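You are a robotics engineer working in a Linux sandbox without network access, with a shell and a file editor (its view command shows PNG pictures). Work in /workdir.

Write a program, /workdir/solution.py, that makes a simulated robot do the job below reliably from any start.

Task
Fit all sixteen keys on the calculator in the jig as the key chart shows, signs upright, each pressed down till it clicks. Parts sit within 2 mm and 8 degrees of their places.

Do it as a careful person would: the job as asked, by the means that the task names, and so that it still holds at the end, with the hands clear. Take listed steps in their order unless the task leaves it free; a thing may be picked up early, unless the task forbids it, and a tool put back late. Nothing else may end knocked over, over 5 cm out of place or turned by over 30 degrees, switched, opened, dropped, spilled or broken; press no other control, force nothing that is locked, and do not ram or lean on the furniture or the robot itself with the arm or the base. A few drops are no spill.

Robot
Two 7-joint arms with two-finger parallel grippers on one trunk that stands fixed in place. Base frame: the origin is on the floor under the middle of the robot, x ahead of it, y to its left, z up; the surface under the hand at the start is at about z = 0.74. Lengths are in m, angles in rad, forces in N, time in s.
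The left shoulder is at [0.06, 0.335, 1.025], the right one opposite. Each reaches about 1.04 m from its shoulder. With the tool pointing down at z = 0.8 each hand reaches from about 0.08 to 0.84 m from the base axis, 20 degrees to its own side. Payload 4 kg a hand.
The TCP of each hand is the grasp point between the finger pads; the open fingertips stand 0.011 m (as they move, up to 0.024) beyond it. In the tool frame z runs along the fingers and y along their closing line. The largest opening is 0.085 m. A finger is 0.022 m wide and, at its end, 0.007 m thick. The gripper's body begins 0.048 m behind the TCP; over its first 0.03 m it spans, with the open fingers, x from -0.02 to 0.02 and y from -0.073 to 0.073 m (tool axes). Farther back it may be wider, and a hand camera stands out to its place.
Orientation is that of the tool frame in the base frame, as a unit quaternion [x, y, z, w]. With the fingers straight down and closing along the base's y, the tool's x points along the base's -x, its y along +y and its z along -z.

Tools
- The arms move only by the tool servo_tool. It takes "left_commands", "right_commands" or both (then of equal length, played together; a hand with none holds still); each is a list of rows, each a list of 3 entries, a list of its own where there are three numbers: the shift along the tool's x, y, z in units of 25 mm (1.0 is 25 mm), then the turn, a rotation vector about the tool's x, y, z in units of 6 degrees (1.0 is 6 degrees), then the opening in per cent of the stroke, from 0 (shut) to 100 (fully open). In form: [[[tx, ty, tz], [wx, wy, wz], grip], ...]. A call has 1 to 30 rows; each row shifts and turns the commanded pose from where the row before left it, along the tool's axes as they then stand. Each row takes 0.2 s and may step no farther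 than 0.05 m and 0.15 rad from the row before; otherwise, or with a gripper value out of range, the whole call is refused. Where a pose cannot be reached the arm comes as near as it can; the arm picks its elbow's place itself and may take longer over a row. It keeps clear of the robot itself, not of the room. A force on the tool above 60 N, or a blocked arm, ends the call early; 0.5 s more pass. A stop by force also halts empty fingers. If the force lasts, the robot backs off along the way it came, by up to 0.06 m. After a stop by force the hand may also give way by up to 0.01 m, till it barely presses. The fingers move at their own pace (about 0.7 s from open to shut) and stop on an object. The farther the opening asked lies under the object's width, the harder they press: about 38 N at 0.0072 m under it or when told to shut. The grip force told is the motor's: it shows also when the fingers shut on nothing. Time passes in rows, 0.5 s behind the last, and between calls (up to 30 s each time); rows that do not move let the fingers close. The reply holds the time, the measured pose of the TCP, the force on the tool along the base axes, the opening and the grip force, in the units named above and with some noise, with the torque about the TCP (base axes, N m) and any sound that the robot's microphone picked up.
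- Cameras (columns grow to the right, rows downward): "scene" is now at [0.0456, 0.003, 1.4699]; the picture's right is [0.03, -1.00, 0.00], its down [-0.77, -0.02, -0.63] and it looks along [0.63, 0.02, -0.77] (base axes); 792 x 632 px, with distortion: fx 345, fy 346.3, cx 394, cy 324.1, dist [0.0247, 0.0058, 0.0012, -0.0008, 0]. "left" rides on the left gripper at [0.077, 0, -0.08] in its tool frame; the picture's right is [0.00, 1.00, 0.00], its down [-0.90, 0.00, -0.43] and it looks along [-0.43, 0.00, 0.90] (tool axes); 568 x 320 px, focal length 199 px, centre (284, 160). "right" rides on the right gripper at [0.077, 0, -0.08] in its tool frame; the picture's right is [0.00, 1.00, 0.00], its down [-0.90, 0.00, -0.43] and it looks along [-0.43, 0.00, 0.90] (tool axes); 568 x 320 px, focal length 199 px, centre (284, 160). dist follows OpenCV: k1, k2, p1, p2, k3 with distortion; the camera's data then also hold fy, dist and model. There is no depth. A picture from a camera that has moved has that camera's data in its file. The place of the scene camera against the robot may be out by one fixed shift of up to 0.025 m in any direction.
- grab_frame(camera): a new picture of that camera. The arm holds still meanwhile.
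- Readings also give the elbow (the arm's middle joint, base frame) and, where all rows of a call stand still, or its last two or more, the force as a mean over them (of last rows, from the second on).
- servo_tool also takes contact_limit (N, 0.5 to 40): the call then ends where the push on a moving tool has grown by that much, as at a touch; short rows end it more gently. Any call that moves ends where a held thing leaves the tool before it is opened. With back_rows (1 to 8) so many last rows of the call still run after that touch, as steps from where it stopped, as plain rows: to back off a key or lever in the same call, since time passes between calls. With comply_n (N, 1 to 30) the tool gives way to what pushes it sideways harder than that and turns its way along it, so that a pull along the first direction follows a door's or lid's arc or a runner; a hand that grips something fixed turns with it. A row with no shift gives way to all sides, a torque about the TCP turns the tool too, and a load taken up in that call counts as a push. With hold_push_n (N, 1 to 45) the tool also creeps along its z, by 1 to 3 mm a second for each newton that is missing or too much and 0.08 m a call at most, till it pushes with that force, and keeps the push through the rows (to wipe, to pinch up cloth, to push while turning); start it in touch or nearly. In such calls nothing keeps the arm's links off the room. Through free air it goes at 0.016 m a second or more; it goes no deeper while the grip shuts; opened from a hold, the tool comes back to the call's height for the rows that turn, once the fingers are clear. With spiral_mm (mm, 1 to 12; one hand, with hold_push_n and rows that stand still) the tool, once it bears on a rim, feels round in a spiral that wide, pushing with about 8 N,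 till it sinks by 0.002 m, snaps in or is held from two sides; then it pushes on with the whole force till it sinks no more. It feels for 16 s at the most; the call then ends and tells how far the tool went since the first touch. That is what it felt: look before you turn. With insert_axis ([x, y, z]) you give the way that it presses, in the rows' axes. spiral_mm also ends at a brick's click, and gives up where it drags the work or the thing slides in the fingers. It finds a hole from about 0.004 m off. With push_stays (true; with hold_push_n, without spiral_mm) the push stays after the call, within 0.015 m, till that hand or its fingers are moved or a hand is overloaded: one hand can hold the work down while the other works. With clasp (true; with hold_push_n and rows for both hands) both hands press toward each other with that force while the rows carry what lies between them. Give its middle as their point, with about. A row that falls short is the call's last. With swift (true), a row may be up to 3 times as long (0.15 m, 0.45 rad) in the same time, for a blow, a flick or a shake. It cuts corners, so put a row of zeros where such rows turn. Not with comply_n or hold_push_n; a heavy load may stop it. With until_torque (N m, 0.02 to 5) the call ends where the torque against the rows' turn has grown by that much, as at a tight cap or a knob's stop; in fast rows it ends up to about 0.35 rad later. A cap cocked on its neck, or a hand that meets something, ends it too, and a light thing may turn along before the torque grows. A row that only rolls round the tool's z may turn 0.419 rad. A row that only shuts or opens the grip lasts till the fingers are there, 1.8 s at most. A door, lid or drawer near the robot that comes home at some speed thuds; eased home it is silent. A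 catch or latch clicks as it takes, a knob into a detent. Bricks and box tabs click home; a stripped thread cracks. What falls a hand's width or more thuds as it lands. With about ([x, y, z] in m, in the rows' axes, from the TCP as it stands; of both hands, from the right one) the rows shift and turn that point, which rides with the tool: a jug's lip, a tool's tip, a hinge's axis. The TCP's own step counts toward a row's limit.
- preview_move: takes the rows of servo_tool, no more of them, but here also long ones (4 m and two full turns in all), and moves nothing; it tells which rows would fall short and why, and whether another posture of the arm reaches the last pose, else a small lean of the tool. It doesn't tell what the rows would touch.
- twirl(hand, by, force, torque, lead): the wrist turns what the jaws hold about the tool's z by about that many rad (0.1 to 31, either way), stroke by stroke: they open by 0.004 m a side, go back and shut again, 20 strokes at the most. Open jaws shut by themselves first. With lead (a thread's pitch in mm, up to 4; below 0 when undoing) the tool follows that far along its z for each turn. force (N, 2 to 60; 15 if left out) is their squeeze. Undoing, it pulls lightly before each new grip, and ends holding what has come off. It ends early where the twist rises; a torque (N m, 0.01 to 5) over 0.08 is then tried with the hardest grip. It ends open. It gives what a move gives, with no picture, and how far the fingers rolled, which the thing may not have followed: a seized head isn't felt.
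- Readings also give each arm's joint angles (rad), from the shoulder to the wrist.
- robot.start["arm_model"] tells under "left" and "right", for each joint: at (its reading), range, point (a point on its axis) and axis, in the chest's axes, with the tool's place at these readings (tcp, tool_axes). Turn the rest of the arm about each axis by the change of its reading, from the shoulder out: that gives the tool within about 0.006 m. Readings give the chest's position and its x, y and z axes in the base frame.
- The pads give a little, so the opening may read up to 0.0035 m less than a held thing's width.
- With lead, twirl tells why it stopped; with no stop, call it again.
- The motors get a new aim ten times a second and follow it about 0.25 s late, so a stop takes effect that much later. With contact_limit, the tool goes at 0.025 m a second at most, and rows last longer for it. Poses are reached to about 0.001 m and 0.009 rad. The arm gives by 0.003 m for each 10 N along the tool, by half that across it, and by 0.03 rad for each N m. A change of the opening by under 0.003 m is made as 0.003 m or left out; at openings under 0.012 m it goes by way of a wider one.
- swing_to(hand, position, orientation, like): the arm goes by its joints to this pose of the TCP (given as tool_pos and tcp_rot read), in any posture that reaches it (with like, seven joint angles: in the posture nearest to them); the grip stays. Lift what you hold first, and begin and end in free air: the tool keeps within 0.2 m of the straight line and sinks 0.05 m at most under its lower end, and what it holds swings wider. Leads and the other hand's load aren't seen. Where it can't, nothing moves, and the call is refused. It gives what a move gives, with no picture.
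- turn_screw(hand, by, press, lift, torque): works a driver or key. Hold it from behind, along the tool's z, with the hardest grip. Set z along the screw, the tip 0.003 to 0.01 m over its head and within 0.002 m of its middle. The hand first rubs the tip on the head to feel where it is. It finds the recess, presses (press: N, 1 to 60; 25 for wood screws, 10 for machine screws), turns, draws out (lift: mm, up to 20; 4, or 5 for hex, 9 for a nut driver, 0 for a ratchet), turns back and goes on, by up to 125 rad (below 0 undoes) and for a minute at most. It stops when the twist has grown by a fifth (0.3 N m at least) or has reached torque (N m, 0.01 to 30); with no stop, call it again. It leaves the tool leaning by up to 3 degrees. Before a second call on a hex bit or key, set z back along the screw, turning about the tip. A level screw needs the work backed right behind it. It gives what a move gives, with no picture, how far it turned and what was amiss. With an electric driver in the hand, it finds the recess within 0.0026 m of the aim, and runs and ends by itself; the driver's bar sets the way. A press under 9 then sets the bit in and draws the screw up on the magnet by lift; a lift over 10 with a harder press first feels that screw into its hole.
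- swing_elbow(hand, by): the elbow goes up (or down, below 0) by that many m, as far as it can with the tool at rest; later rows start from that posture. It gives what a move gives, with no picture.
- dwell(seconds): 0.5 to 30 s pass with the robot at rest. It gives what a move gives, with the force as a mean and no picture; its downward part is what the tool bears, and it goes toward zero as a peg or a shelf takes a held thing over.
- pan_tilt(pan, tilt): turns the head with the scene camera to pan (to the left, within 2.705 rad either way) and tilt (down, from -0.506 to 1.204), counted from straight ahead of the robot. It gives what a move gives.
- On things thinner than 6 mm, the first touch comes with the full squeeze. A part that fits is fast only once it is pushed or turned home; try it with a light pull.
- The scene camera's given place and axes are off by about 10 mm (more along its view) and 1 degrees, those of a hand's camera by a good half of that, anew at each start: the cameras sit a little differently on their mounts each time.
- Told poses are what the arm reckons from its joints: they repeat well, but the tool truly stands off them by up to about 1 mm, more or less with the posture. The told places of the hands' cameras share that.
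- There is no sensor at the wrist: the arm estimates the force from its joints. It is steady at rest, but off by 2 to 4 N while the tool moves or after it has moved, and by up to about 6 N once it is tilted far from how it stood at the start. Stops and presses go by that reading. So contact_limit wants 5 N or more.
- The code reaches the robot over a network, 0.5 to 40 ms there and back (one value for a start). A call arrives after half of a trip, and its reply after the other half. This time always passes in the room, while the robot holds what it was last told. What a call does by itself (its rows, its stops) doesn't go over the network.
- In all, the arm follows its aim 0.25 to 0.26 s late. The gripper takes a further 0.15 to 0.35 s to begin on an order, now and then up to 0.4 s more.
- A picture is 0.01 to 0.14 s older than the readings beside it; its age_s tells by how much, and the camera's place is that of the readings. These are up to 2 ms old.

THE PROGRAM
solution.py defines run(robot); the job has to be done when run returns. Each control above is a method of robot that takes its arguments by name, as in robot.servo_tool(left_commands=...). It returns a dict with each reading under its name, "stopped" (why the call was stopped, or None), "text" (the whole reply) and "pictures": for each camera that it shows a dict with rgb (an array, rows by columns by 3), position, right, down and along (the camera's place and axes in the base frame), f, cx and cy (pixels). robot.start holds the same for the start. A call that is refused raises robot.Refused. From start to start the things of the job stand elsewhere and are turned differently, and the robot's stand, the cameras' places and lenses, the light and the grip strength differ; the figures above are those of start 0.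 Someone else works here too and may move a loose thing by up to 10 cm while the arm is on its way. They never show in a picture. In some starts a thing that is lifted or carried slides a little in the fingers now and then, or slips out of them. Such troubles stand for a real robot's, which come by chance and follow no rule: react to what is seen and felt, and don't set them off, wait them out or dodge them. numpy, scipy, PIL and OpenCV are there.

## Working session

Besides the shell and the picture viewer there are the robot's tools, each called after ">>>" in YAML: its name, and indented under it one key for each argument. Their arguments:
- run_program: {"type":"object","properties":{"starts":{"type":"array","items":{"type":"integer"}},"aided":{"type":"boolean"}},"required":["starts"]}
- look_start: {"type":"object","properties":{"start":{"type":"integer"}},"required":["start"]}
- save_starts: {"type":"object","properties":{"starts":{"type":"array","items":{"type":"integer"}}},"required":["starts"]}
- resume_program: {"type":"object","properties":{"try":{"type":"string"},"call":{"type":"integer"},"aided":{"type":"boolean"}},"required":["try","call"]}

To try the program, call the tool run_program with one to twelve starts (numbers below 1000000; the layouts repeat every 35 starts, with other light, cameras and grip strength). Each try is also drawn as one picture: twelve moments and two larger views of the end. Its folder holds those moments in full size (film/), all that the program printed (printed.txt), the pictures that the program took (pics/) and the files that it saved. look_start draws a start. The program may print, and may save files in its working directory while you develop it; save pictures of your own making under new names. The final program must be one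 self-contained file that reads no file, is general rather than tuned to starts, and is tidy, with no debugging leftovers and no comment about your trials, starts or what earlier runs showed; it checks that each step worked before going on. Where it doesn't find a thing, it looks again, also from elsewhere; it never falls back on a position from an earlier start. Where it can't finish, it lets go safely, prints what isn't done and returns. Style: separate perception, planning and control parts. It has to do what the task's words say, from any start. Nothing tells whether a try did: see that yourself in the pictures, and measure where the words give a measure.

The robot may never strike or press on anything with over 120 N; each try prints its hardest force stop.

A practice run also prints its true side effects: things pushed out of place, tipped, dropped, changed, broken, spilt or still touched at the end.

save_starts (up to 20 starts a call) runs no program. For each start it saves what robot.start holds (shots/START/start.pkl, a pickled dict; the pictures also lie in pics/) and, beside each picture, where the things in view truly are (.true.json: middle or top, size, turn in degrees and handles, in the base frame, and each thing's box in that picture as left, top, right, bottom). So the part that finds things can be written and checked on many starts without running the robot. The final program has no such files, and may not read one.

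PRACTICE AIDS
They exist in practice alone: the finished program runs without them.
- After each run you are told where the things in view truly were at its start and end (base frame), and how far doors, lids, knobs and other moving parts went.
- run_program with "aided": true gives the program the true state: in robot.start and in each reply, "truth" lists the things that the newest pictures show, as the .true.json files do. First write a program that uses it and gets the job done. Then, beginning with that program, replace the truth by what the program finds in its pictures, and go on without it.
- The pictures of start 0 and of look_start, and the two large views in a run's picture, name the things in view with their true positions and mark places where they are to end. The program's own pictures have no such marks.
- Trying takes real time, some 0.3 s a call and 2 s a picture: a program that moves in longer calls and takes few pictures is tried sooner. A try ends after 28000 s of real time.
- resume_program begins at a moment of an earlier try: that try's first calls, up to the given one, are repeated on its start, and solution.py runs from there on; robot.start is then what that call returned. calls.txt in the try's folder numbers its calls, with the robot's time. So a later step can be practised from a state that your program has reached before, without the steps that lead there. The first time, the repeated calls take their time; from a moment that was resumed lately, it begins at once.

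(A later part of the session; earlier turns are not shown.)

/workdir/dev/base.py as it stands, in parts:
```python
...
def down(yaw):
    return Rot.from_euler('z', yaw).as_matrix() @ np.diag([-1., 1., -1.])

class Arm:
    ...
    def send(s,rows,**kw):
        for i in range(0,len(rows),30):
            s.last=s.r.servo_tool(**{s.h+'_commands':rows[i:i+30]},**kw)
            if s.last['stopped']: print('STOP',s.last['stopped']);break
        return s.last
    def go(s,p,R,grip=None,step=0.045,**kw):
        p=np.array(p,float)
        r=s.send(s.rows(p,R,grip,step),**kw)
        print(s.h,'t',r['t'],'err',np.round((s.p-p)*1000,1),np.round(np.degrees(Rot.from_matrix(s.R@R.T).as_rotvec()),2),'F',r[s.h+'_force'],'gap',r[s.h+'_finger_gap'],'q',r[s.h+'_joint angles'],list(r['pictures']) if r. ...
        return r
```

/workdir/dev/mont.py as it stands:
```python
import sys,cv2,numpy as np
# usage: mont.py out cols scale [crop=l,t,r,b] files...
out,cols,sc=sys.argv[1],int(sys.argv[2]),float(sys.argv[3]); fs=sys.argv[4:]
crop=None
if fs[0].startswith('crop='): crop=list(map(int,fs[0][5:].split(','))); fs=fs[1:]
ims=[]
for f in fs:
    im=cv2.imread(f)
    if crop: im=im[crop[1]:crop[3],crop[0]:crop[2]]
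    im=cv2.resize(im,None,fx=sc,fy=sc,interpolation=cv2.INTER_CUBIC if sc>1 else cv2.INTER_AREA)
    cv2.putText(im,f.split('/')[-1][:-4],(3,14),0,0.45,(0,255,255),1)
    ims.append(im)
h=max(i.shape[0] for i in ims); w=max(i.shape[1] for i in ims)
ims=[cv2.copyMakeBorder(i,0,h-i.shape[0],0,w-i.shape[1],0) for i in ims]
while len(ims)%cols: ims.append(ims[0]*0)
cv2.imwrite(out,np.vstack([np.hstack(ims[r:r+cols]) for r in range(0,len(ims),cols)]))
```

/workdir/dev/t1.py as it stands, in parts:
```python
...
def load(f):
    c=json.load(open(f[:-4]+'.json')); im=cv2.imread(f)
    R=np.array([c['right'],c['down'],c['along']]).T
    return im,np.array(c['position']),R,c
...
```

>>> run_program:
  starts: [12]
  aided: true

```text
start 12: the program ran to its end; ended at 73 s after 66 calls; force stops 0; side effects: none; picture: runs/006_start12/film.png
truly, at the start (base frame, m): seven key middle [0.691, 0.146, 0.749], turned -53.0 degrees; eight key middle [0.746, 0.143, 0.75], turned 44.0 degrees; nine key middle [0.595, 0.206, 0.749], turned 99.0 degrees; divide key middle [0.504, 0.03, 0.75], turned -111.0 degrees; four key middle [0.466, 0.155, 0.75], turned 19.0 degrees; five key middle [0.673, -0.218, 0.75], turned 129.0 degrees; six key middle [0.53, 0.133, 0.75], turned 146.0 degrees; times key middle [0.476, -0.094, 0.75], turned 11.0 degrees; one key middle [0.633, -0.047, 0.753], turned -174.0 degrees; two key middle [0.489, 0.204, 0.75], turned 37.0 degrees; three key middle [0.804, 0.318, 0.75], turned 0.0 degrees; minus key middle [0.548, 0.085, 0.75], turned -152.0 degrees; clear key middle [0.571, -0.212, 0.75], turned -99.0 degrees; zero key middle [0.462, 0.013, 0.75], turned 164.0 degrees; equals key middle [0.634, 0.329, 0.748],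 turned 176.0 degrees; plus key middle [0.796, -0.059, 0.75], turned -154.0 degrees
truly, at the end (base frame, m): seven key middle [0.691, 0.146, 0.749], turned -53.0 degrees; eight key middle [0.746, 0.143, 0.75], turned 44.0 degrees; nine key middle [0.595, 0.206, 0.749], turned 99.0 degrees; divide key middle [0.504, 0.03, 0.75], turned -111.0 degrees; four key middle [0.475, 0.16, 0.751], turned 19.0 degrees; six key middle [0.53, 0.133, 0.75], turned 146.0 degrees; times key middle [0.476, -0.094, 0.75], turned 11.0 degrees; one key middle [0.633, -0.047, 0.753], turned -174.0 degrees; two key middle [0.489, 0.204, 0.75], turned 37.0 degrees; three key middle [0.804, 0.318, 0.75], turned 0.0 degrees; minus key middle [0.548, 0.085, 0.75], turned -152.0 degrees; clear key middle [0.571, -0.212, 0.75], turned -99.0 degrees; zero key middle [0.462, 0.013, 0.75], turned 164.0 degrees; equals key middle [0.634, 0.329, 0.748], turned 176.0 degrees; plus key middle [0.796, -0.059, 0.75], turned -154.0 degrees; talking calculator middle [0.672, 0.05, 0.763], turned -90.0 degrees
054, 1.845, 0.049, 0.651, 0.784] None
left t 55.3 err [ 0.3  0.5 -0.6] [ 0.03 -0.16 -0.2 ] F [1.1, -0.1, 1.7] gap 0.0425 q [0.368, 0.648, -0.052, 1.854, 0.058, 0.639, 0.787] None
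left t 56.1 err [-0.4  0.8  0.1] [ 0.45  0.24 -0.2 ] F [0.1, 0.1, 1.8] gap 0.0425 q [0.375, 0.702, -0.047, 1.857, 0.063, 0.592, 0.778] None
left t 56.8 err [-0.1 -0.7 -0.3] [-0.03  0.16 -0.2 ] F [0.2, 1.1, 1.3] gap 0.0425 q [0.367, 0.707, -0.054, 1.862, 0.059, 0.578, 0.784] None
t: 58.8
left_tool_pos: [0.466, 0.1542, 0.7717]
left_tcp_rot: [0.816, -0.578, 0.001, 0.0]
left_force: [-0.4, 0.9, 1.4]
left_mean force: [-0.34, 0.96, 1.43]
left_ft_torque: [-0.14, -0.04, 0.05]
left_finger_gap: 0.022
left_finger_force: 38.8
left_joint angles: [0.372, 0.705, -0.049, 1.868, 0.059, 0.569, 0.775]
left_elbow: [0.3159, 0.2362, 1.346]
right_tool_pos: [0.3997, -0.3997, 1.0496]
right_tcp_rot: [0.0, 1.0, 0.0, 0.001]
right_force: [1.4, 0.0, 0.1]
right_mean force: [1.41, 0.01, 0.07]
right_ft_torque: [-0.19, 0.25, 0.31]
right_finger_gap: 0.0853
right_finger_force: 0.0
right_joint angles: [-1.152, 0.271, -1.185, 1.714, 0.258, 1.33, 3.06]
right_elbow: [0.0949, -0.431, 1.4318]
left joints allow a turn about the tool's z of: [3.142, -4.887]
chest position: [0.0, -0.0001, 1.0246]
chest axes: [[1.0, 0.0, 0.0], [0.0, 1.0, 0.0], [0.0, 0.0, 1.0]]
head pan, tilt: [0.131, 0.883]
left t 60.2 err [0.2 0.2 0.8] [ 0.    0.   -0.29] F [-0.7, 0.0, 0.7] gap 0.0428 q [0.354, 0.555, -0.073, 1.806, 0.056, 0.782, 0.789] None
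left t 62.6 err [-0.6 -0.2  0.6] [-0.   -0.11  0.23] F [0.3, 0.6, 2.5] gap 0.0428 q [0.789, 0.489, 0.257, 1.543, -0.131, 1.126, -0.508] None
right t 65.6 err [ -4.2 -13.6   7.3] [ 0.08  0.08 -6.65] F [0.9, -0.8, -0.4] gap 0.0853 q [-0.363, 1.365, -2.117, 1.756, 1.23, 2.051, 3.061] None
right t 66.5 err [ -5.8 -10.9   6. ] [-48.65   3.21  -5.39] F [0.4, -1.1, -0.3] gap 0.0853 q [-0.412, 1.503, -2.299, 1.826, 1.272, 2.049, 3.061] None
right t 68.1 err [ -2.2 -78.4  -5.3] [-17.54   1.42  -1.81] F [0.0, -4.7, -1.7] gap 0.0853 q [-0.082, 1.892, -2.773, 1.941, 1.597, 2.051, 3.061] None
left t 69.9 err [ 0.4  0.7 -0.8] [-0.26  0.02 -0.08] F [1.4, -0.6, 1.9] gap 0.0428 q [0.897, 0.504, 0.433, 1.548, -0.229, 1.14, -1.199] None
left t 71.8 err [-0.1  0.3 -0.3] [-0.08 -0.08 -0.16] F [-1.0, -0.3, 0.6] gap 0.0428 q [1.037, 0.538, 0.654, 1.553, -0.344, 1.168, -1.885] None
right t 72.5 err [ -3.  -91.4  -2.2] [-15.61   1.1   -1.9 ] F [0.2, -3.4, -1.5] gap 0.0853 q [-0.049, 1.911, -2.798, 1.953, 1.63, 2.049, 3.063] None
```

```bash
cd /workdir; ls runs/006_start12 runs/006_start12/pics | grep -v json; cat runs/006_start12/printed.txt | cut -c1-200
```

```text
runs/006_start12:
calls.txt
film
film.png
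log.pkl
pics
printed.txt
solution.py

runs/006_start12/pics:
000_left.png
000_right.png
000_scene.png
005_left.png
007_left.png
009_left.png
012_left.png
014_left.png
016_left.png
019_left.png
021_left.png
023_left.png
026_left.png
028_left.png
032_left.png
034_left.png
037_left.png
043_left.png
046_left.png
050_left.png
052_left.png
056_left.png
058_left.png
060_left.png
062_left.png
065_left.png
070_right.png
072_right.png
074_right.png
076_right.png
077_scene.png
right t 2.4 err [-0.4 -0.1 -0.5] [ 0.11 -0.23  0.11] F [1.0, -0.8, -0.4] gap 0.0853 q [-1.159, 0.271, -1.189, 1.714, 0.257, 1.328, 3.063] None
left t 4.9 err [0.6 1.2 1.5] [0. 0. 0.] F [-1.0, 0.6, 0.0] gap 0.0853 q [0.283, 0.908, -0.464, 0.916, 0.368, 1.386, 2.489] None
left t 6.8 err [-0.4 -0.9 -0.1] [ 0.   -0.11  0.  ] F [-0.3, -0.2, 1.9] gap 0.0853 q [0.283, 1.063, -0.442, 0.853, 0.4, 1.29, 2.515] None
left t 8.5 err [-0.5 -0.1 -1.3] [0.06 0.15 0.21] F [0.5, -0.2, 0.6] gap 0.0853 q [0.328, 1.038, -0.288, 0.867, 0.26, 1.269, 1.782] None
left t 10.5 err [ 0.1 -0.3  0.1] [ 0.   -0.16 -0.21] F [0.5, -0.1, 0.3] gap 0.0853 q [0.384, 1.009, -0.131, 0.897, 0.12, 1.237, 1.052] None
left t 12.3 err [-0.2  0.2  0.2] [-0.11  0.04  0.29] F [1.2, -1.6, 1.1] gap 0.0853 q [0.457, 0.998, 0.059, 0.913, -0.056, 1.232, 0.33] None
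left t 14.2 err [-0.  -0.6 -0.4] [ 0.23  0.23 -0.25] F [0.1, 0.1, 1.5] gap 0.0853 q [0.52, 1.005, 0.209, 0.906, -0.183, 1.25, -0.342] None
left t 17.2 err [-0.1  0.1  0.6] [-0.11 -0.26  0.1 ] F [-1.0, -1.3, 2.3] gap 0.0853 q [0.054, 0.949, -0.387, 1.183, -0.024, 0.932, 1.283] None
left t 20.3 err [-0.1  1.  -0.1] [-0.05  0.19 -0.36] F [-1.7, 1.4, 2.9] gap 0.0853 q [0.328, 0.819, -0.363, 1.457, 0.703, 0.71, 2.105] None
left t 21.8 err [ 0.4 -0.3  0.5] [-0.15 -0.21  0.15] F [-1.2, -0.3, 2.2] gap 0.0853 q [-0.077, 1.059, -0.756, 1.124, 0.37, 1.007, 2.639] None
left t 23.7 err [0.  0.4 0.4] [ 0.04 -0.06  0.34] F [1.3, 0.7, 3.4] gap 0.0853 q [0.562, 1.344, -0.375, 0.241, 0.646, 1.782, 2.519] None
left t 25.9 err [ 0.9 -0.7 -2.2] [ 0.23  0.11 -0.34] F [-0.7, 0.3, 1.6] gap 0.0853 q [0.244, 0.944, -0.572, 0.922, 0.464, 1.386, 2.449] None
left t 27.8 err [-0.8  0.2  2. ] [-0.34  0.23  0.11] F [-0.7, 0.1, 2.2] gap 0.0853 q [0.253, 1.138, -0.538, 0.801, 0.497, 1.3, 2.496] None
left t 30.5 err [ 1.2 -1.6 -0.1] [ 0.34 -0.11  0.11] F [-0.2, -0.8, 0.8] gap 0.0853 q [-0.288, 0.876, -0.597, 1.267, 0.499, 1.143, 2.798] None
left t 32.2 err [-0.6  1.1  0.5] [-0.23  0.11 -0.34] F [0.2, -1.0, 0.5] gap 0.0853 q [-0.267, 1.023, -0.559, 1.227, 0.548, 1.04, 2.798] None
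left t 35.1 err [-0.4  0.1  0.5] [0.24 0.08 0.21] F [-0.4, 0.1, 0.2] gap 0.0853 q [-0.138, 0.911, -0.19, 1.342, 0.195, 0.909, 1.468] None
left t 38.2 err [-0.1 -0.   0.6] [-0.11 -0.34 -0.14] F [3.0, 0.3, 1.1] gap 0.0853 q [0.122, 0.855, 0.218, 1.463, -0.223, 0.843, 0.175] None
left t 41.3 err [ 0.8  0.6 -0.3] [-0.24  0.08  0.05] F [1.0, 0.1, 1.4] gap 0.0853 q [-0.105, 0.806, -0.197, 1.274, 0.157, 1.079, 1.464] None
left t 44.6 err [ 0.9 -1.2 -1.2] [ 0.36 -0.06 -0.17] F [1.3, 0.4, 1.6] gap 0.0853 q [0.058, 0.609, -0.525, 1.778, 0.393, 0.862, 2.075] None
left t 45.7 err [-0.3 -0.6  0.5] [-0.13  0.1   0.06] F [0.2, 0.4, 1.8] gap 0.0853 q [0.255, 0.513, -0.543, 2.004, 0.387, 0.726, 1.805] None
left t 48.1 err [ 0.1 -0.3  0.2] [-0.08 -0.24  0.06] F [0.0, 1.2, 1.3] gap 0.0389 q [0.257, 0.51, -0.541, 2.009, 0.393, 0.721, 1.801] None
left t 50.5 err [ 0.1 -0.3  0.2] [-0.08 -0.24  0.06] F [0.0, 1.1, 1.3] gap 0.0 q [0.257, 0.51, -0.541, 2.009, 0.393, 0.721, 1.801] None
left t 54.6 err [-0.2 -0.2 -0.4] [-0.05  0.32  0.38] F [0.5, 0.4, 2.5] gap 0.0425 q [0.365, 0.651, -0.054, 1.845, 0.049, 0.651, 0.784] None
left t 55.3 err [ 0.3  0.5 -0.6] [ 0.03 -0.16 -0.2 ] F [1.1, -0.1, 1.7] gap 0.0425 q [0.368, 0.648, -0.052, 1.854, 0.058, 0.639, 0.787] None
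left t 56.1 err [-0.4  0.8  0.1] [ 0.45  0.24 -0.2 ] F [0.1, 0.1, 1.8] gap 0.0425 q [0.375, 0.702, -0.047, 1.857, 0.063, 0.592, 0.778] None
left t 56.8 err [-0.1 -0.7 -0.3] [-0.03  0.16 -0.2 ] F [0.2, 1.1, 1.3] gap 0.0425 q [0.367, 0.707, -0.054, 1.862, 0.059, 0.578, 0.784] None
t: 58.8
left_tool_pos: [0.466, 0.1542, 0.7717]
left_tcp_rot: [0.816, -0.578, 0.001, 0.0]
left_force: [-0.4, 0.9, 1.4]
left_mean force: [-0.34, 0.96, 1.43]
left_ft_torque: [-0.14, -0.04, 0.05]
left_finger_gap: 0.022
left_finger_force: 38.8
left_joint angles: [0.372, 0.705, -0.049, 1.868, 0.059, 0.569, 0.775]
left_elbow: [0.3159, 0.2362, 1.346]
right_tool_pos: [0.3997, -0.3997, 1.0496]
right_tcp_rot: [0.0, 1.0, 0.0, 0.001]
right_force: [1.4, 0.0, 0.1]
right_mean force: [1.41, 0.01, 0.07]
right_ft_torque: [-0.19, 0.25, 0.31]
right_finger_gap: 0.0853
right_finger_force: 0.0
right_joint angles: [-1.152, 0.271, -1.185, 1.714, 0.258, 1.33, 3.06]
right_elbow: [0.0949, -0.431, 1.4318]
left joints allow a turn about the tool's z of: [3.142, -4.887]
chest position: [0.0, -0.0001, 1.0246]
chest axes: [[1.0, 0.0, 0.0], [0.0, 1.0, 0.0], [0.0, 0.0, 1.0]]
head pan, tilt: [0.131, 0.883]
left t 60.2 err [0.2 0.2 0.8] [ 0.    0.   -0.29] F [-0.7, 0.0, 0.7] gap 0.0428 q [0.354, 0.555, -0.073, 1.806, 0.056, 0.782, 0.789] None
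left t 62.6 err [-0.6 -0.2  0.6] [-0.   -0.11  0.23] F [0.3, 0.6, 2.5] gap 0.0428 q [0.789, 0.489, 0.257, 1.543, -0.131, 1.126, -0.508] None
right t 65.6 err [ -4.2 -13.6   7.3] [ 0.08  0.08 -6.65] F [0.9, -0.8, -0.4] gap 0.0853 q [-0.363, 1.365, -2.117, 1.756, 1.23, 2.051, 3.061] None
right t 66.5 err [ -5.8 -10.9   6. ] [-48.65   3.21  -5.39] F [0.4, -1.1, -0.3] gap 0.0853 q [-0.412, 1.503, -2.299, 1.826, 1.272, 2.049, 3.061] None
right t 68.1 err [ -2.2 -78.4  -5.3] [-17.54   1.42  -1.81] F [0.0, -4.7, -1.7] gap 0.0853 q [-0.082, 1.892, -2.773, 1.941, 1.597, 2.051, 3.061] None
left t 69.9 err [ 0.4  0.7 -0.8] [-0.26  0.02 -0.08] F [1.4, -0.6, 1.9] gap 0.0428 q [0.897, 0.504, 0.433, 1.548, -0.229, 1.14, -1.199] None
left t 71.8 err [-0.1  0.3 -0.3] [-0.08 -0.08 -0.16] F [-1.0, -0.3, 0.6] gap 0.0428 q [1.037, 0.538, 0.654, 1.553, -0.344, 1.168, -1.885] None
right t 72.5 err [ -3.  -91.4  -2.2] [-15.61   1.1   -1.9 ] F [0.2, -3.4, -1.5] gap 0.0853 q [-0.049, 1.911, -2.798, 1.953, 1.63, 2.049, 3.063] None
```

```bash
cd /workdir; P=runs/006_start12/pics; python3 dev/mont.py v/a.png 3 1.1 $P/{012,016,019,021,023,026,043,046,050}_left.png; python3 dev/mont.py v/b.png 4 2.6 crop=204,110,364,290 $P/{032,034,037,052,056,058,060,062}_left.png
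```

```text
(no output)
```

View /workdir/v/a.png

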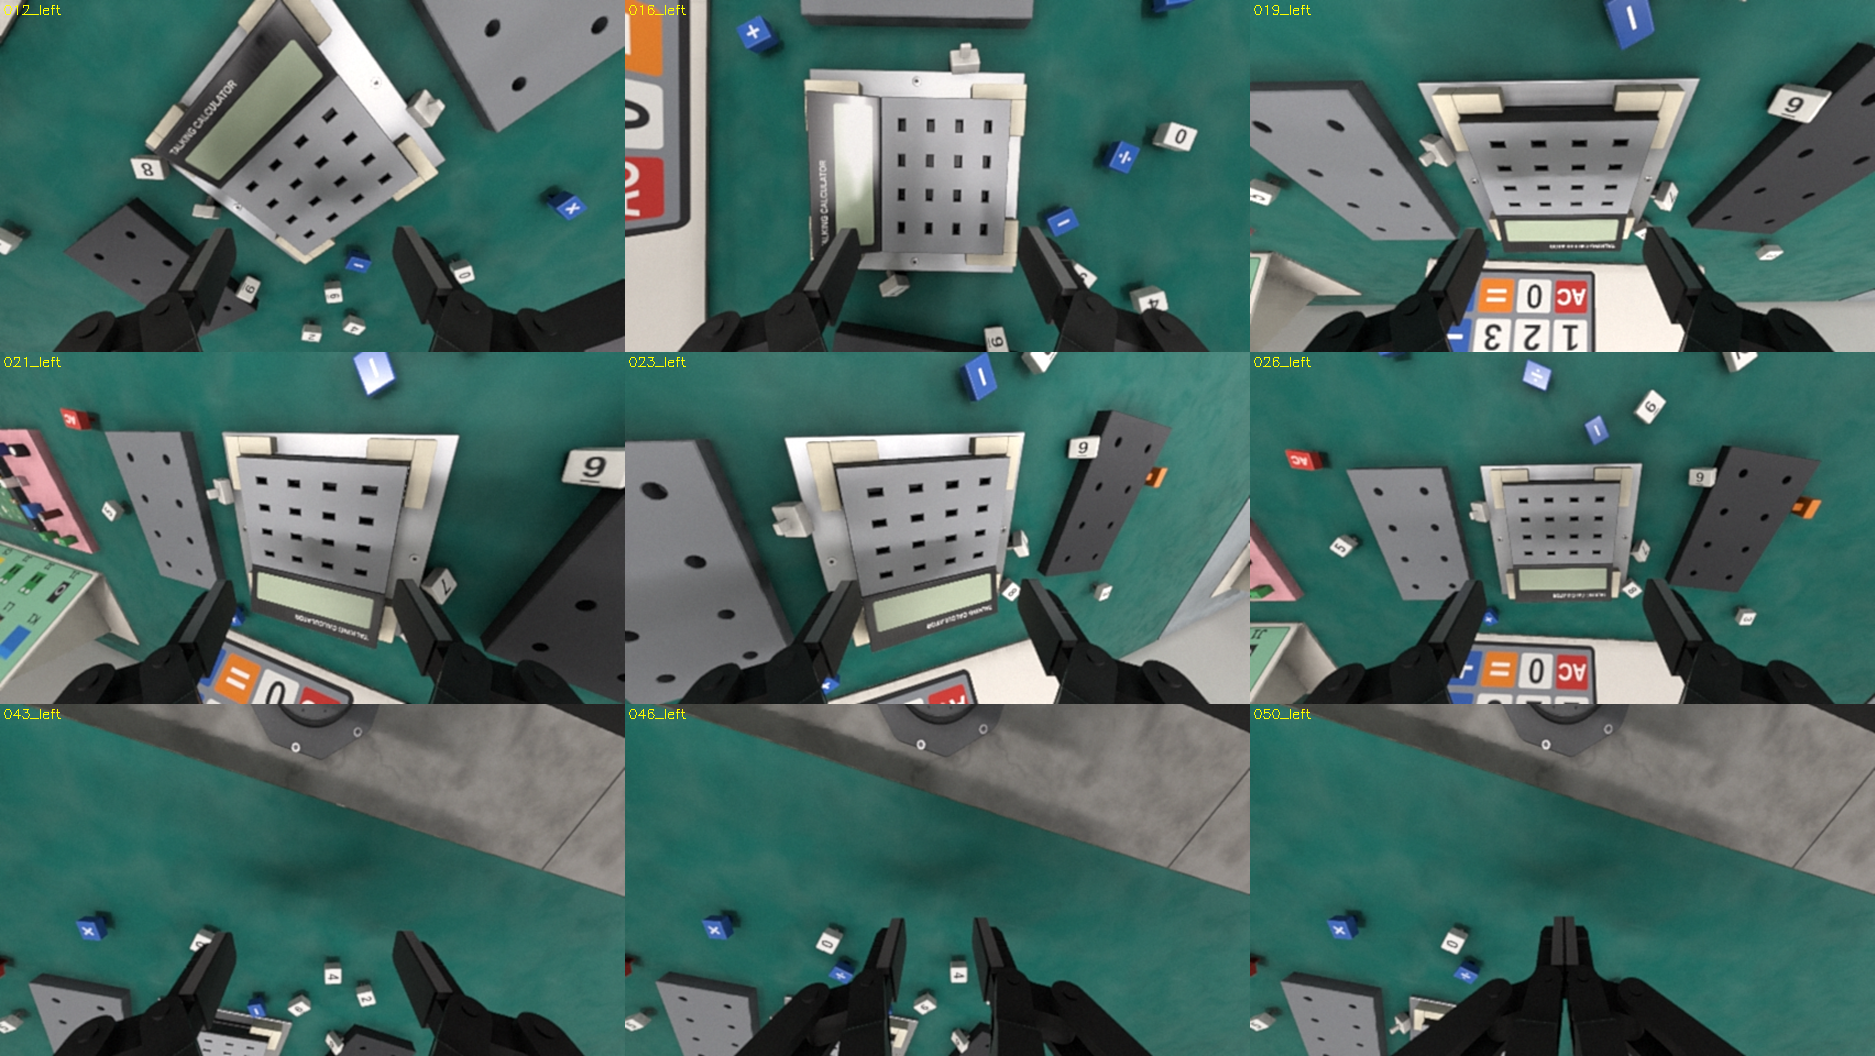

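View /workdir/v/b.png

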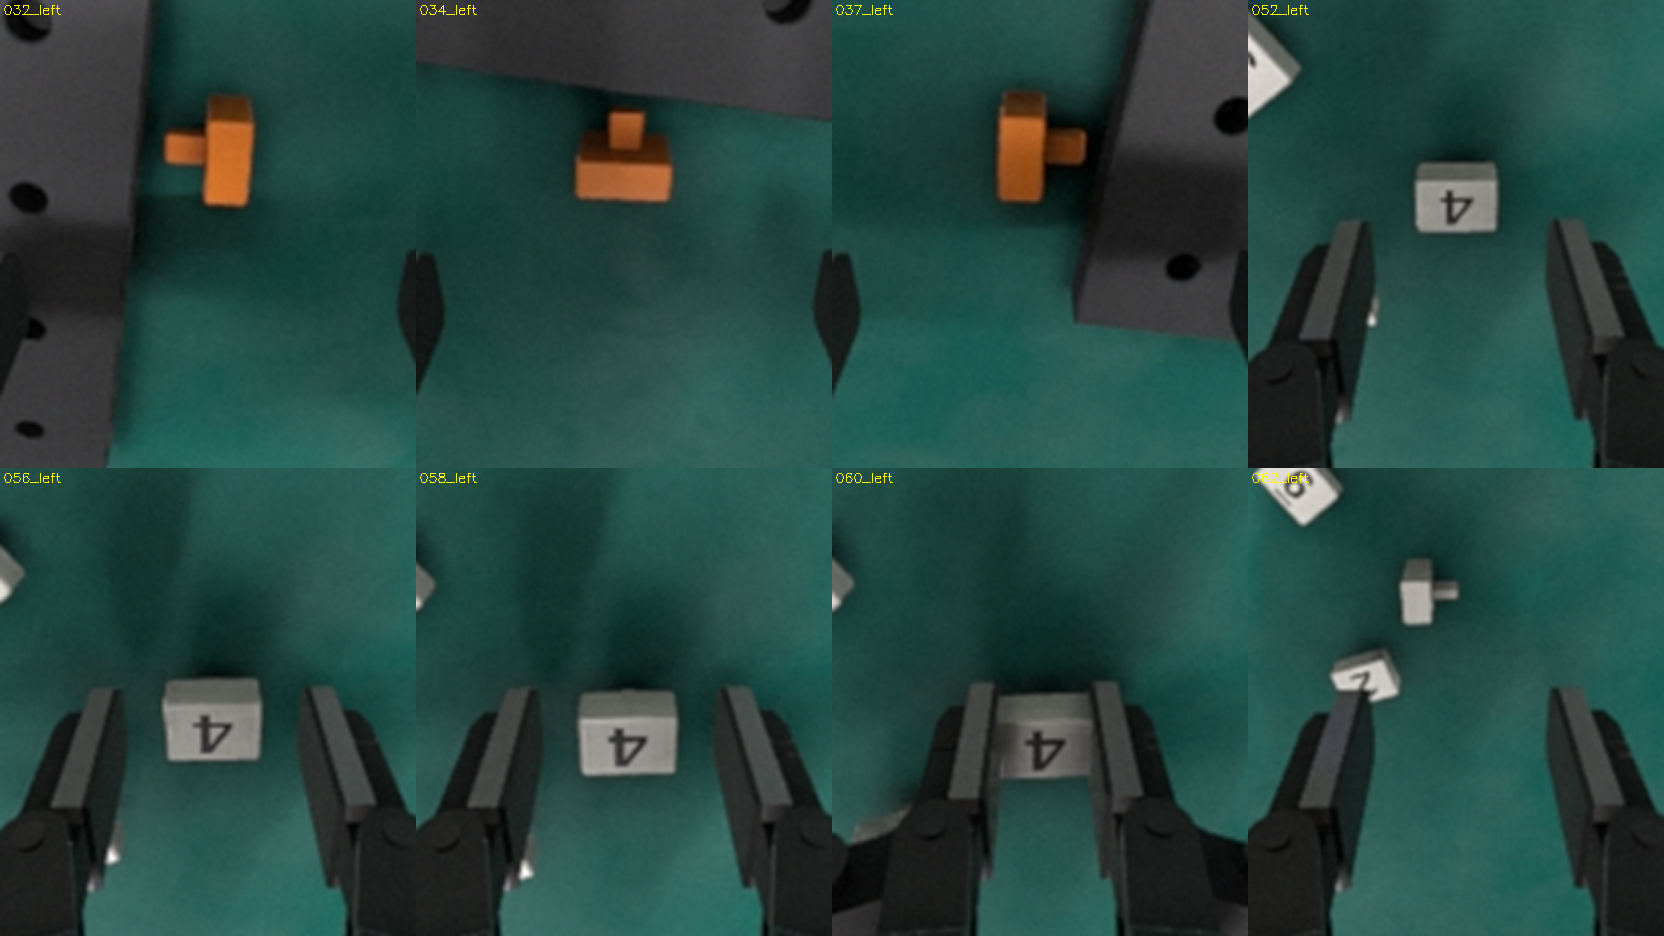

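```bash
cd /workdir; cat > dev/t2.py <<'EOF'
import cv2,json,numpy as np,pickle
from scipy.optimize import least_squares
from scipy.spatial.transform import Rotation as Rot
from scipy.ndimage import map_coordinates, gaussian_filter
np.set_printoptions(precision=4,suppress=True,linewidth=150)
log=pickle.load(open('runs/006_start12/log.pkl','rb'))
for tag,h,r,p in log[:14]:
    Rt=Rot.from_quat(r[h+'_tcp_rot']).as_matrix(); pt=np.array(r[h+'_tool_pos'])
    Rc=np.array([p['right'],p['down'],p['along']]).T
    print(tag,Rt.T@(p['position']-pt)*1000,Rot.from_matrix(Rt.T@Rc).as_euler('zyx',degrees=True),p['age_s'])
V=[p for tag,h,r,p in log if tag=='cal']
def cam(p,x):
    Rc=Rot.from_matrix(np.array([p['right'],p['down'],p['along']]).T).as_matrix()
    return p['position']+Rc@x[:3], Rc@Rot.from_rotvec(x[3:6]).as_matrix()
def proj(p,x,X,f=199.1,k=0):
    c,R=cam(p,x); Y=(X-c)@R; n=Y[...,:2]/Y[...,2:]
    n=n*(1+k*(n**2).sum(-1,keepdims=True))
    return n*f+[283.5,159.5]
def grid(x):
    a,b=np.meshgrid(np.arange(4)-1.5,np.arange(4)-1.5,indexing='ij')
    L=np.stack([a.ravel()*x[10],b.ravel()*x[11],0*a.ravel()],1)
    return L@Rot.from_euler('z',x[9]).as_matrix().T+x[6:9]
x=np.array([0,0,0,0,0,0,0.652,0.052,0.765,0,0.022,0.027,199.1,0])
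obs=[]
for p in V:
    g=cv2.cvtColor(p['rgb'],cv2.COLOR_RGB2GRAY).astype(np.float32)
    bg=cv2.morphologyEx(g,cv2.MORPH_CLOSE,np.ones((25,25)))
    m=((g<0.55*bg)&(bg>70)).astype(np.uint8)
    cs,_=cv2.findContours(m,0,1); C=[]
    for c in cs:
        mm=np.zeros_like(m); cv2.fillPoly(mm,[cv2.convexHull(c)],1)
        if not 10<mm.sum()<500: continue
        w=np.clip((1-g/bg-0.1)/0.6,0,1)*cv2.dilate(mm,np.ones((3,3))); w[cv2.erode(mm,np.ones((3,3)))>0]=1
        M=cv2.moments(w); C.append([M['m10']/M['m00'],M['m01']/M['m00'],M['m00']])
    C=np.array(C); uv=proj(p,x,grid(x)); D=np.linalg.norm(uv[:,None]-C[None,:,:2],axis=2)
    obs.append((C[D.argmin(1)],D.min(1)<9))
def res(x): return np.concatenate([(proj(p,x,grid(x),x[12],x[13])-o[:,:2])[ok].ravel() for p,(o,ok) in zip(V,obs)])
for free in [12,14]:
    s=least_squares(lambda y:res(np.r_[y,x[free:]]),x[:free],x_scale='jac'); y=np.r_[s.x,x[free:]]
    print(y*1000,np.sqrt(np.mean(s.fun**2)))
    for p,(o,ok) in zip(V,obs):
        e=(proj(p,y,grid(y),y[12],y[13])-o[:,:2])[ok]; print(ok.sum(),e.mean(0),e.std(0))
    if free==12: pickle.dump(y,open('dev/cal12.pkl','wb'))
EOF
python3 dev/t2.py
```

```text
cal [ 75.8414   0.3    -79.3518] [ 90.12   -25.4152   0.0393] 0.087
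cal [ 75.8452  -0.7358 -79.3219] [ 90.2404 -25.4319   0.037 ] 0.089
cal [ 76.4468  -0.9778 -78.9948] [ 90.1443 -25.4991   0.0318] 0.108
cal [ 77.638   -1.0823 -79.1463] [ 90.1145 -25.5264   0.0463] 0.1
cal [ 78.08    -0.8865 -79.411 ] [ 90.1011 -25.4617   0.0055] 0.086
cal [ 75.5135  -1.1118 -79.5815] [ 90.024  -25.4903   0.0107] 0.103
cal [ 76.2984   0.4376 -79.1422] [ 90.0638 -25.4574   0.1362] 0.078
cal [ 75.8586   0.602  -79.6548] [ 90.005  -25.4027  -0.0856] 0.095
cal [ 76.2825   0.2241 -78.9829] [ 90.2914 -25.5011   0.1706] 0.084
cal [ 75.8634   0.6634 -79.4455] [ 90.1668 -25.4397   0.1298] 0.091
cal [ 75.8163   0.5746 -79.3018] [ 90.1254 -25.4255  -0.0398] 0.087
eq [ 75.8645   0.6284 -79.1525] [ 90.0741 -25.4468  -0.0038] 0.088
eq [ 76.5677  -0.9711 -79.2272] [ 90.1677 -25.5175   0.0114] 0.095
eq [ 78.2751  -0.3534 -79.1323] [ 90.1117 -25.5468   0.037 ] 0.086
[    -0.5862     -5.9947     -0.1824     -9.5669      0.0473      5.7738    649.0273     50.6967    763.4449      1.8092     22.011      27.0174
 199100.          0.    ] 0.3033218291228156
16 [-0.0908 -0.2722] [0.0685 0.1282]
16 [ 0.1936 -0.0396] [0.0498 0.0715]
16 [-0.6412  0.3703] [0.1251 0.1066]
16 [0.1672 0.1169] [0.0761 0.0892]
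14 [0.1054 0.1135] [0.0797 0.0948]
16 [ 0.1064 -0.3158] [0.1142 0.1025]
16 [ 0.0999 -0.4538] [0.0583 0.1233]
16 [0.3021 0.0693] [0.1153 0.1028]
16 [0.4109 0.4604] [0.136  0.1974]
16 [-0.2067  0.0183] [0.0786 0.1065]
16 [-0.4299 -0.0508] [0.0603 0.0837]
[    -0.5852     -5.9966     -0.2125     -9.5423      0.0357      5.7894    649.0212     50.6945    763.4503      1.7941     22.0446     27.0588
 198806.3306      0.8452] 0.30330305170880006
16 [-0.0923 -0.2725] [0.0676 0.1279]
16 [ 0.1934 -0.0417] [0.0507 0.0713]
16 [-0.6417  0.3693] [0.125  0.1069]
16 [0.1676 0.1171] [0.0758 0.0895]
14 [0.1053 0.1135] [0.0809 0.0957]
16 [ 0.1057 -0.3146] [0.1143 0.1023]
16 [ 0.1012 -0.4528] [0.0616 0.1236]
16 [0.3019 0.0711] [0.1147 0.1017]
16 [0.4116 0.4602] [0.1353 0.197 ]
16 [-0.2063  0.0209] [0.0786 0.1061]
16 [-0.4295 -0.0527] [0.0632 0.0844]
```

```bash
cd /workdir; python3 -c "
import pickle,numpy as np
from scipy.spatial.transform import Rotation as Rot
np.set_printoptions(precision=2,suppress=True,linewidth=200)
for i in range(35):
    s=pickle.load(open(f'shots/{i}/start.pkl','rb'))
    o=[]
    for h in ['left','right']:
        Rt=Rot.from_quat(s[h+'_tcp_rot']).as_matrix(); p=s['pictures'][h]
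        o.append((p['position']-s[h+'_tool_pos']-Rt@[.077,0,-.08])*1000)
    print(i,np.array(s['left_joint angles']),np.array(s['right_joint angles']),o[0],o[1],s['chest position'])
"
cat dev/base.py > solution.py; cat >> solution.py <<'EOF'
def tilt(R,ax,deg): return R@Rot.from_euler(ax,deg,degrees=True).as_matrix()
def run(robot):
    T={t['name']:t for t in robot.start['truth']}
    L=Arm(robot,'left'); R=Arm(robot,'right')
    R.go([0.4,-0.4,1.05],down(0))
    log=[]
    def snap(A=L,tag=''):
        r=robot.grab_frame(camera=A.h); log.append((tag,A.h,{k:v for k,v in A.last.items() if k not in('pictures',)},r['pictures'][A.h]))
    def pr(tag):
        r=L.last; print(tag,r['t'],np.round(L.p*1000,1),np.round(Rot.from_matrix(L.R@down(0).T).as_rotvec(degrees=True),2),r['left_force'],r.get('left_mean force'),r['left_finger_gap'],r['stopped'],[(k,r[k]) for k in r if not k.startswith(('left','right','chest','head','t','pic','stopped'))])
    def step(d,n=1,g=None,**kw):
        if g is not None: L.grip=g
        L.send([[(L.R.T@np.array(d)/25/n).tolist(),[0,0,0],L.grip]]*n,**kw); pr('step %s'%(d,))
    L.go([0.40,0.05,0.80],down(0),0); pr('at')
    for i in range(3): step([0,0,0])
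    L.last=robot.dwell(seconds=1); pr('dwell')
    for i in range(6): step([0.3,0,0])
    for i in range(6): step([0,0.3,0])
    for i in range(6): step([-0.5,-0.5,0])
    for i in range(3): step([0,0,-0.5])
    step([0,0,-28],2)
    step([0,0,-15],5,contact_limit=6)
    step([0,0,0],3)
    step([0,0,-1]); step([0,0,-1]); step([0,0,0],3); step([0,0,1]); step([0,0,1]); step([0,0,1]);step([0,0,1]);step([0,0,1]); step([0,0,1])
    step([0,0,60],2)
    L.go([0.649,0.051,0.82],down(0)); L.go([0.649,0.051,0.795],down(0)); pr('deck')
    step([0,0,-15],5,contact_limit=6)
    step([0,0,0],3)
    step([0,0,-1]); step([0,0,-1]); step([0,0,0],3); step([0,0,1]); step([0,0,1]); step([0,0,1]);step([0,0,1]);step([0,0,1]); step([0,0,1])
    step([0,0,60],2)
    c=np.array(T['four key']['centre']); yaw=np.radians(T['four key']['yaw'])
    Rg=down(yaw+np.pi/2)
    L.go([c[0],c[1],0.83],Rg,45)
    L.go([c[0],c[1],0.778],Rg); L.go([c[0],c[1],0.778],Rg); pr('pre');snap(L,'four')
    step([0,0,0],4,10); snap(L,'four')
    step([0,0,50],2); snap(L,'held')
    H=np.array([0.649+0.011,0.0507+0.0405,0.83])
    L.go(H,down(0)); snap(L,'hover')
    H[2]=0.808
    L.go(H,down(0)); L.go(H,down(0)); pr('hover'); snap(L,'hover')
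    for i in range(12):
        step([0,0,-1.5],3)
        if L.last['left_force'][2]>25: break
    snap(L,'in')
    step([0,0,0],4,38); snap(L,'in')
    step([0,0,25],2); snap(L,'in')
    step([0,0,0],4,0)
    step([0,0,-20],2)
    for i in range(16):
        step([0,0,-1.5],3)
        if L.last['left_force'][2]>35: break
    print(L.last['text'])
    step([0,0,50],2); snap(L,'done')
    pickle.dump(log,open('log.pkl','wb'))
EOF
```

```text
0 [ 0.05  0.32 -0.55  1.51  0.17  1.36  2.53] [-0.61  0.58 -1.3   1.49  0.56  1.49  2.45] [-0.9   1.45 -1.3 ] [0.56 0.25 0.35] [0.0001, 0.0, 1.0249]
1 [ 0.04  0.42 -0.72  1.43  0.28  1.4   2.37] [ 0.5   0.46  0.89  1.57 -0.37  1.29 -2.7 ] [-1.    0.49 -0.6 ] [0.26 0.1  0.05] [0.0001, -0.0, 1.0248]
2 [-0.09  0.49 -0.62  1.42  0.29  1.32  2.59] [-0.79  0.63 -1.5   1.56  0.62  1.54  2.42] [ 1.4  0.2 -1.1] [ 0.1 -0.3 -0. ] [0.0, 0.0001, 1.0248]
3 [ 0.11  0.62 -0.6   1.28  0.34  1.34  2.45] [-0.9   0.67 -1.61  1.64  0.67  1.54  2.4 ] [-0.   -1.55 -1.  ] [0.   0.06 0.5 ] [-0.0001, -0.0, 1.0249]
4 [ 2.32 -0.81  1.33  1.57  0.79  1.74  2.23] [-0.32  0.33 -1.    1.48  0.28  1.49  2.47] [-0.54 -1.05 -0.95] [-0.14  0.    0.35] [0.0001, -0.0, 1.0248]
5 [-0.1   0.35 -0.78  1.5   0.24  1.4   2.46] [ 0.42  0.67  1.16  1.31 -0.61  1.53 -2.47] [ 0.2  1.3 -1.1] [ 0.5 -0.1  0.1] [-0.0002, 0.0, 1.0248]
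6 [ 0.45  0.39 -0.46  1.56  0.18  1.23  2.2 ] [ 0.47  0.34  0.97  1.52 -0.28  1.42 -2.63] [ 1.5  0.  -1.1] [ 0.46 -0.6  -0.35] [0.0002, -0.0001, 1.0249]
7 [-0.17  0.34 -0.85  1.46  0.26  1.45  2.46] [-0.66  0.63 -1.4   1.52  0.62  1.51  2.4 ] [ 0.64 -0.51 -0.75] [ 0.06 -0.3   0.55] [-0.0002, 0.0002, 1.0248]
8 [-0.75  0.45 -1.26  1.52  0.43  1.48  2.62] [ 0.29  0.38 -0.4   1.25  0.15  1.54  2.47] [-1.8  0.  -1. ] [ 4.2  0.4 -8.1] [0.0002, 0.0001, 1.0248]
9 [ 0.22  0.33 -0.39  1.4   0.13  1.44  2.53] [-0.69  0.55 -1.36  1.46  0.54  1.56  2.49] [ 0.1 -1.5 -1.1] [-0.06 -0.05  0.25] [-0.0001, -0.0, 1.0248]
10 [-0.7   0.48 -1.18  1.63  0.45  1.33  2.6 ] [-0.26  0.55 -0.86  1.49  0.42  1.29  2.49] [-1.14  0.14 -0.75] [-0.36  0.25  0.05] [0.0, 0.0001, 1.0249]
11 [-0.8   0.5  -1.33  1.57  0.48  1.46  2.58] [-0.23  0.55 -0.86  1.46  0.42  1.32  2.48] [ 1.76 -0.7  -0.95] [-0.6 -0.6  0.2] [-0.0, -0.0001, 1.0248]
12 [-0.2   0.39 -0.54  1.61  0.21  1.2   2.75] [ 0.06  0.57 -0.62  1.26  0.33  1.4   2.49] [ 1.1  0.8 -0.8] [ 0.16 -0.2   0.35] [0.0, -0.0001, 1.0246]
13 [ 0.07  0.31 -0.54  1.42  0.16  1.45  2.53] [ 0.75  0.49  1.3   1.55 -0.47  1.46 -2.57] [-1.2  1.6 -1.3] [0.2 0.3 0.3] [-0.0002, 0.0001, 1.0248]
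14 [-0.21  0.54 -0.83  1.46  0.41  1.32  2.49] [-0.72  0.62 -1.44  1.53  0.61  1.53  2.42] [-3.6   0.78 -2.  ] [0.46 0.2  0.45] [0.0001, -0.0001, 1.0247]
15 [-0.14  0.47 -0.65  1.46  0.29  1.31  2.61] [-0.56  0.62 -1.23  1.6   0.6   1.35  2.39] [ 1.1   1.35 -0.9 ] [ 0.3 -0.4  0.4] [0.0002, -0.0002, 1.0249]
16 [-0.26  0.51 -0.86  1.42  0.39  1.39  2.53] [-0.42  0.33 -1.06  1.56  0.28  1.42  2.48] [ 1.16  0.85 -0.85] [ 0.36 -0.25  0.05] [-0.0001, -0.0001, 1.0247]
17 [ 0.2   0.61 -0.48  1.24  0.27  1.35  2.49] [ 0.64  0.58  1.09  1.48 -0.52  1.39 -2.66] [-1.6  0.2 -1.1] [0.26 0.41 0.15] [0.0001, 0.0, 1.0247]
18 [-0.28  0.44 -0.81  1.38  0.31  1.46  2.63] [-0.07  0.33 -0.72  1.48  0.22  1.41  2.48] [-1.3 -0.5 -0.8] [0.16 0.05 0.35] [-0.0002, 0.0001, 1.0247]
19 [ 0.56  0.69 -0.07  0.76  0.05  1.69  2.53] [ 0.62  0.49  1.26  1.47 -0.47  1.52 -2.51] [ 0.1 -1.2 -0.7] [-0.04  0.01  0.15] [0.0001, -0.0001, 1.0247]
20 [-0.27  0.33 -0.59  1.49  0.18  1.38  2.81] [-0.43  0.53 -1.11  1.38  0.47  1.51  2.49] [ 1.04  0.7  -0.85] [0.16 0.05 0.35] [0.0, 0.0001, 1.0248]
21 [-0.5   0.67 -1.28  1.53  0.65  1.42  2.33] [-0.16  0.55 -0.81  1.38  0.39  1.38  2.49] [ 1.4 -0.2 -0.7] [-0.1 -0.3  0.1] [0.0001, -0.0, 1.0249]
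22 [-0.33  0.55 -0.91  1.54  0.45  1.27  2.49] [-0.16  0.53 -0.81  1.36  0.38  1.41  2.5 ] [-0.84  0.15 -0.65] [0.34 0.37 0.05] [0.0, 0.0001, 1.0248]
23 [-0.14  0.47 -0.62  1.51  0.28  1.25  2.62] [-0.71  0.62 -1.44  1.53  0.61  1.52  2.41] [-1.5 -0.4 -0.8] [0.4 0.2 0.6] [-0.0, -0.0, 1.025]
24 [ 0.35  0.41 -0.35  1.29  0.14  1.47  2.45] [ 2.05 -0.65  1.34  1.62  0.64  1.66  2.44] [ 1.06  1.1  -0.75] [ 0.26 -0.09  0.25] [0.0, 0.0001, 1.0248]
25 [ 0.41  0.69 -0.38  0.79  0.24  1.7   2.46] [ 0.47  0.31  1.    1.48 -0.26  1.5  -2.62] [ 0.3   1.15 -0.6 ] [0.2 0.2 0.3] [-0.0001, -0.0, 1.0248]
26 [ 0.58  0.42 -0.37  1.44  0.15  1.31  2.19] [-0.06  0.54  0.75  1.27 -0.36  1.46 -2.37] [ 1.1  0.  -0.7] [0.06 0.   0.45] [-0.0001, -0.0001, 1.0249]
27 [-0.09  0.38 -0.46  1.46  0.17  1.34  2.76] [-0.25  0.27 -0.82  1.52  0.2   1.44  2.57] [-0.8   0.24 -0.7 ] [0.06 0.26 0.15] [-0.0, 0.0003, 1.0247]
28 [-0.15  0.6  -0.86  1.4   0.46  1.35  2.42] [-0.6   0.59 -1.32  1.47  0.57  1.51  2.44] [-0.4  1.6 -1.2] [0.36 0.3  0.35] [-0.0001, 0.0, 1.0247]
29 [ 0.11  0.32 -0.52  1.39  0.16  1.47  2.52] [-0.37  0.55 -0.97  1.55  0.47  1.29  2.48] [-0.8  -0.05 -1.5 ] [0.04 0.   0.05] [-0.0, 0.0002, 1.0248]
30 [ 0.33  0.59  0.97  1.38 -0.48  1.42 -2.52] [ 0.32  0.4  -0.37  1.36  0.14  1.41  2.46] [ 0.8   1.25 -0.8 ] [0.36 0.11 0.25] [0.0001, 0.0, 1.0248]
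31 [-0.54  0.71 -1.28  1.43  0.68  1.5   2.42] [-0.34  0.33 -1.02  1.48  0.28  1.48  2.47] [-1.2   0.45 -0.7 ] [0.06 0.35 0.15] [-0.0001, 0.0001, 1.0248]
32 [-0.21  0.42 -0.64  1.53  0.26  1.27  2.68] [-0.69  0.7  -1.45  1.62  0.7   1.45  2.32] [-0.4 -1.8 -1.1] [-0.5  0.1  0.4] [0.0001, 0.0001, 1.025]
33 [ 0.14  0.61 -0.57  1.22  0.32  1.4   2.46] [ 2.08 -0.6   1.42  1.6   0.6   1.63  2.49] [ 0.54  1.5  -0.95] [ 0.32 -0.03  0.31] [0.0001, 0.0, 1.0249]
34 [ 0.02  0.22 -0.45  1.57  0.09  1.38  2.67] [ 0.11  0.35 -0.57  1.33  0.19  1.51  2.48] [-0.2  1.3 -0.8] [ 0.5   0.05 -0.  ] [-0.0, -0.0001, 1.0248]
```

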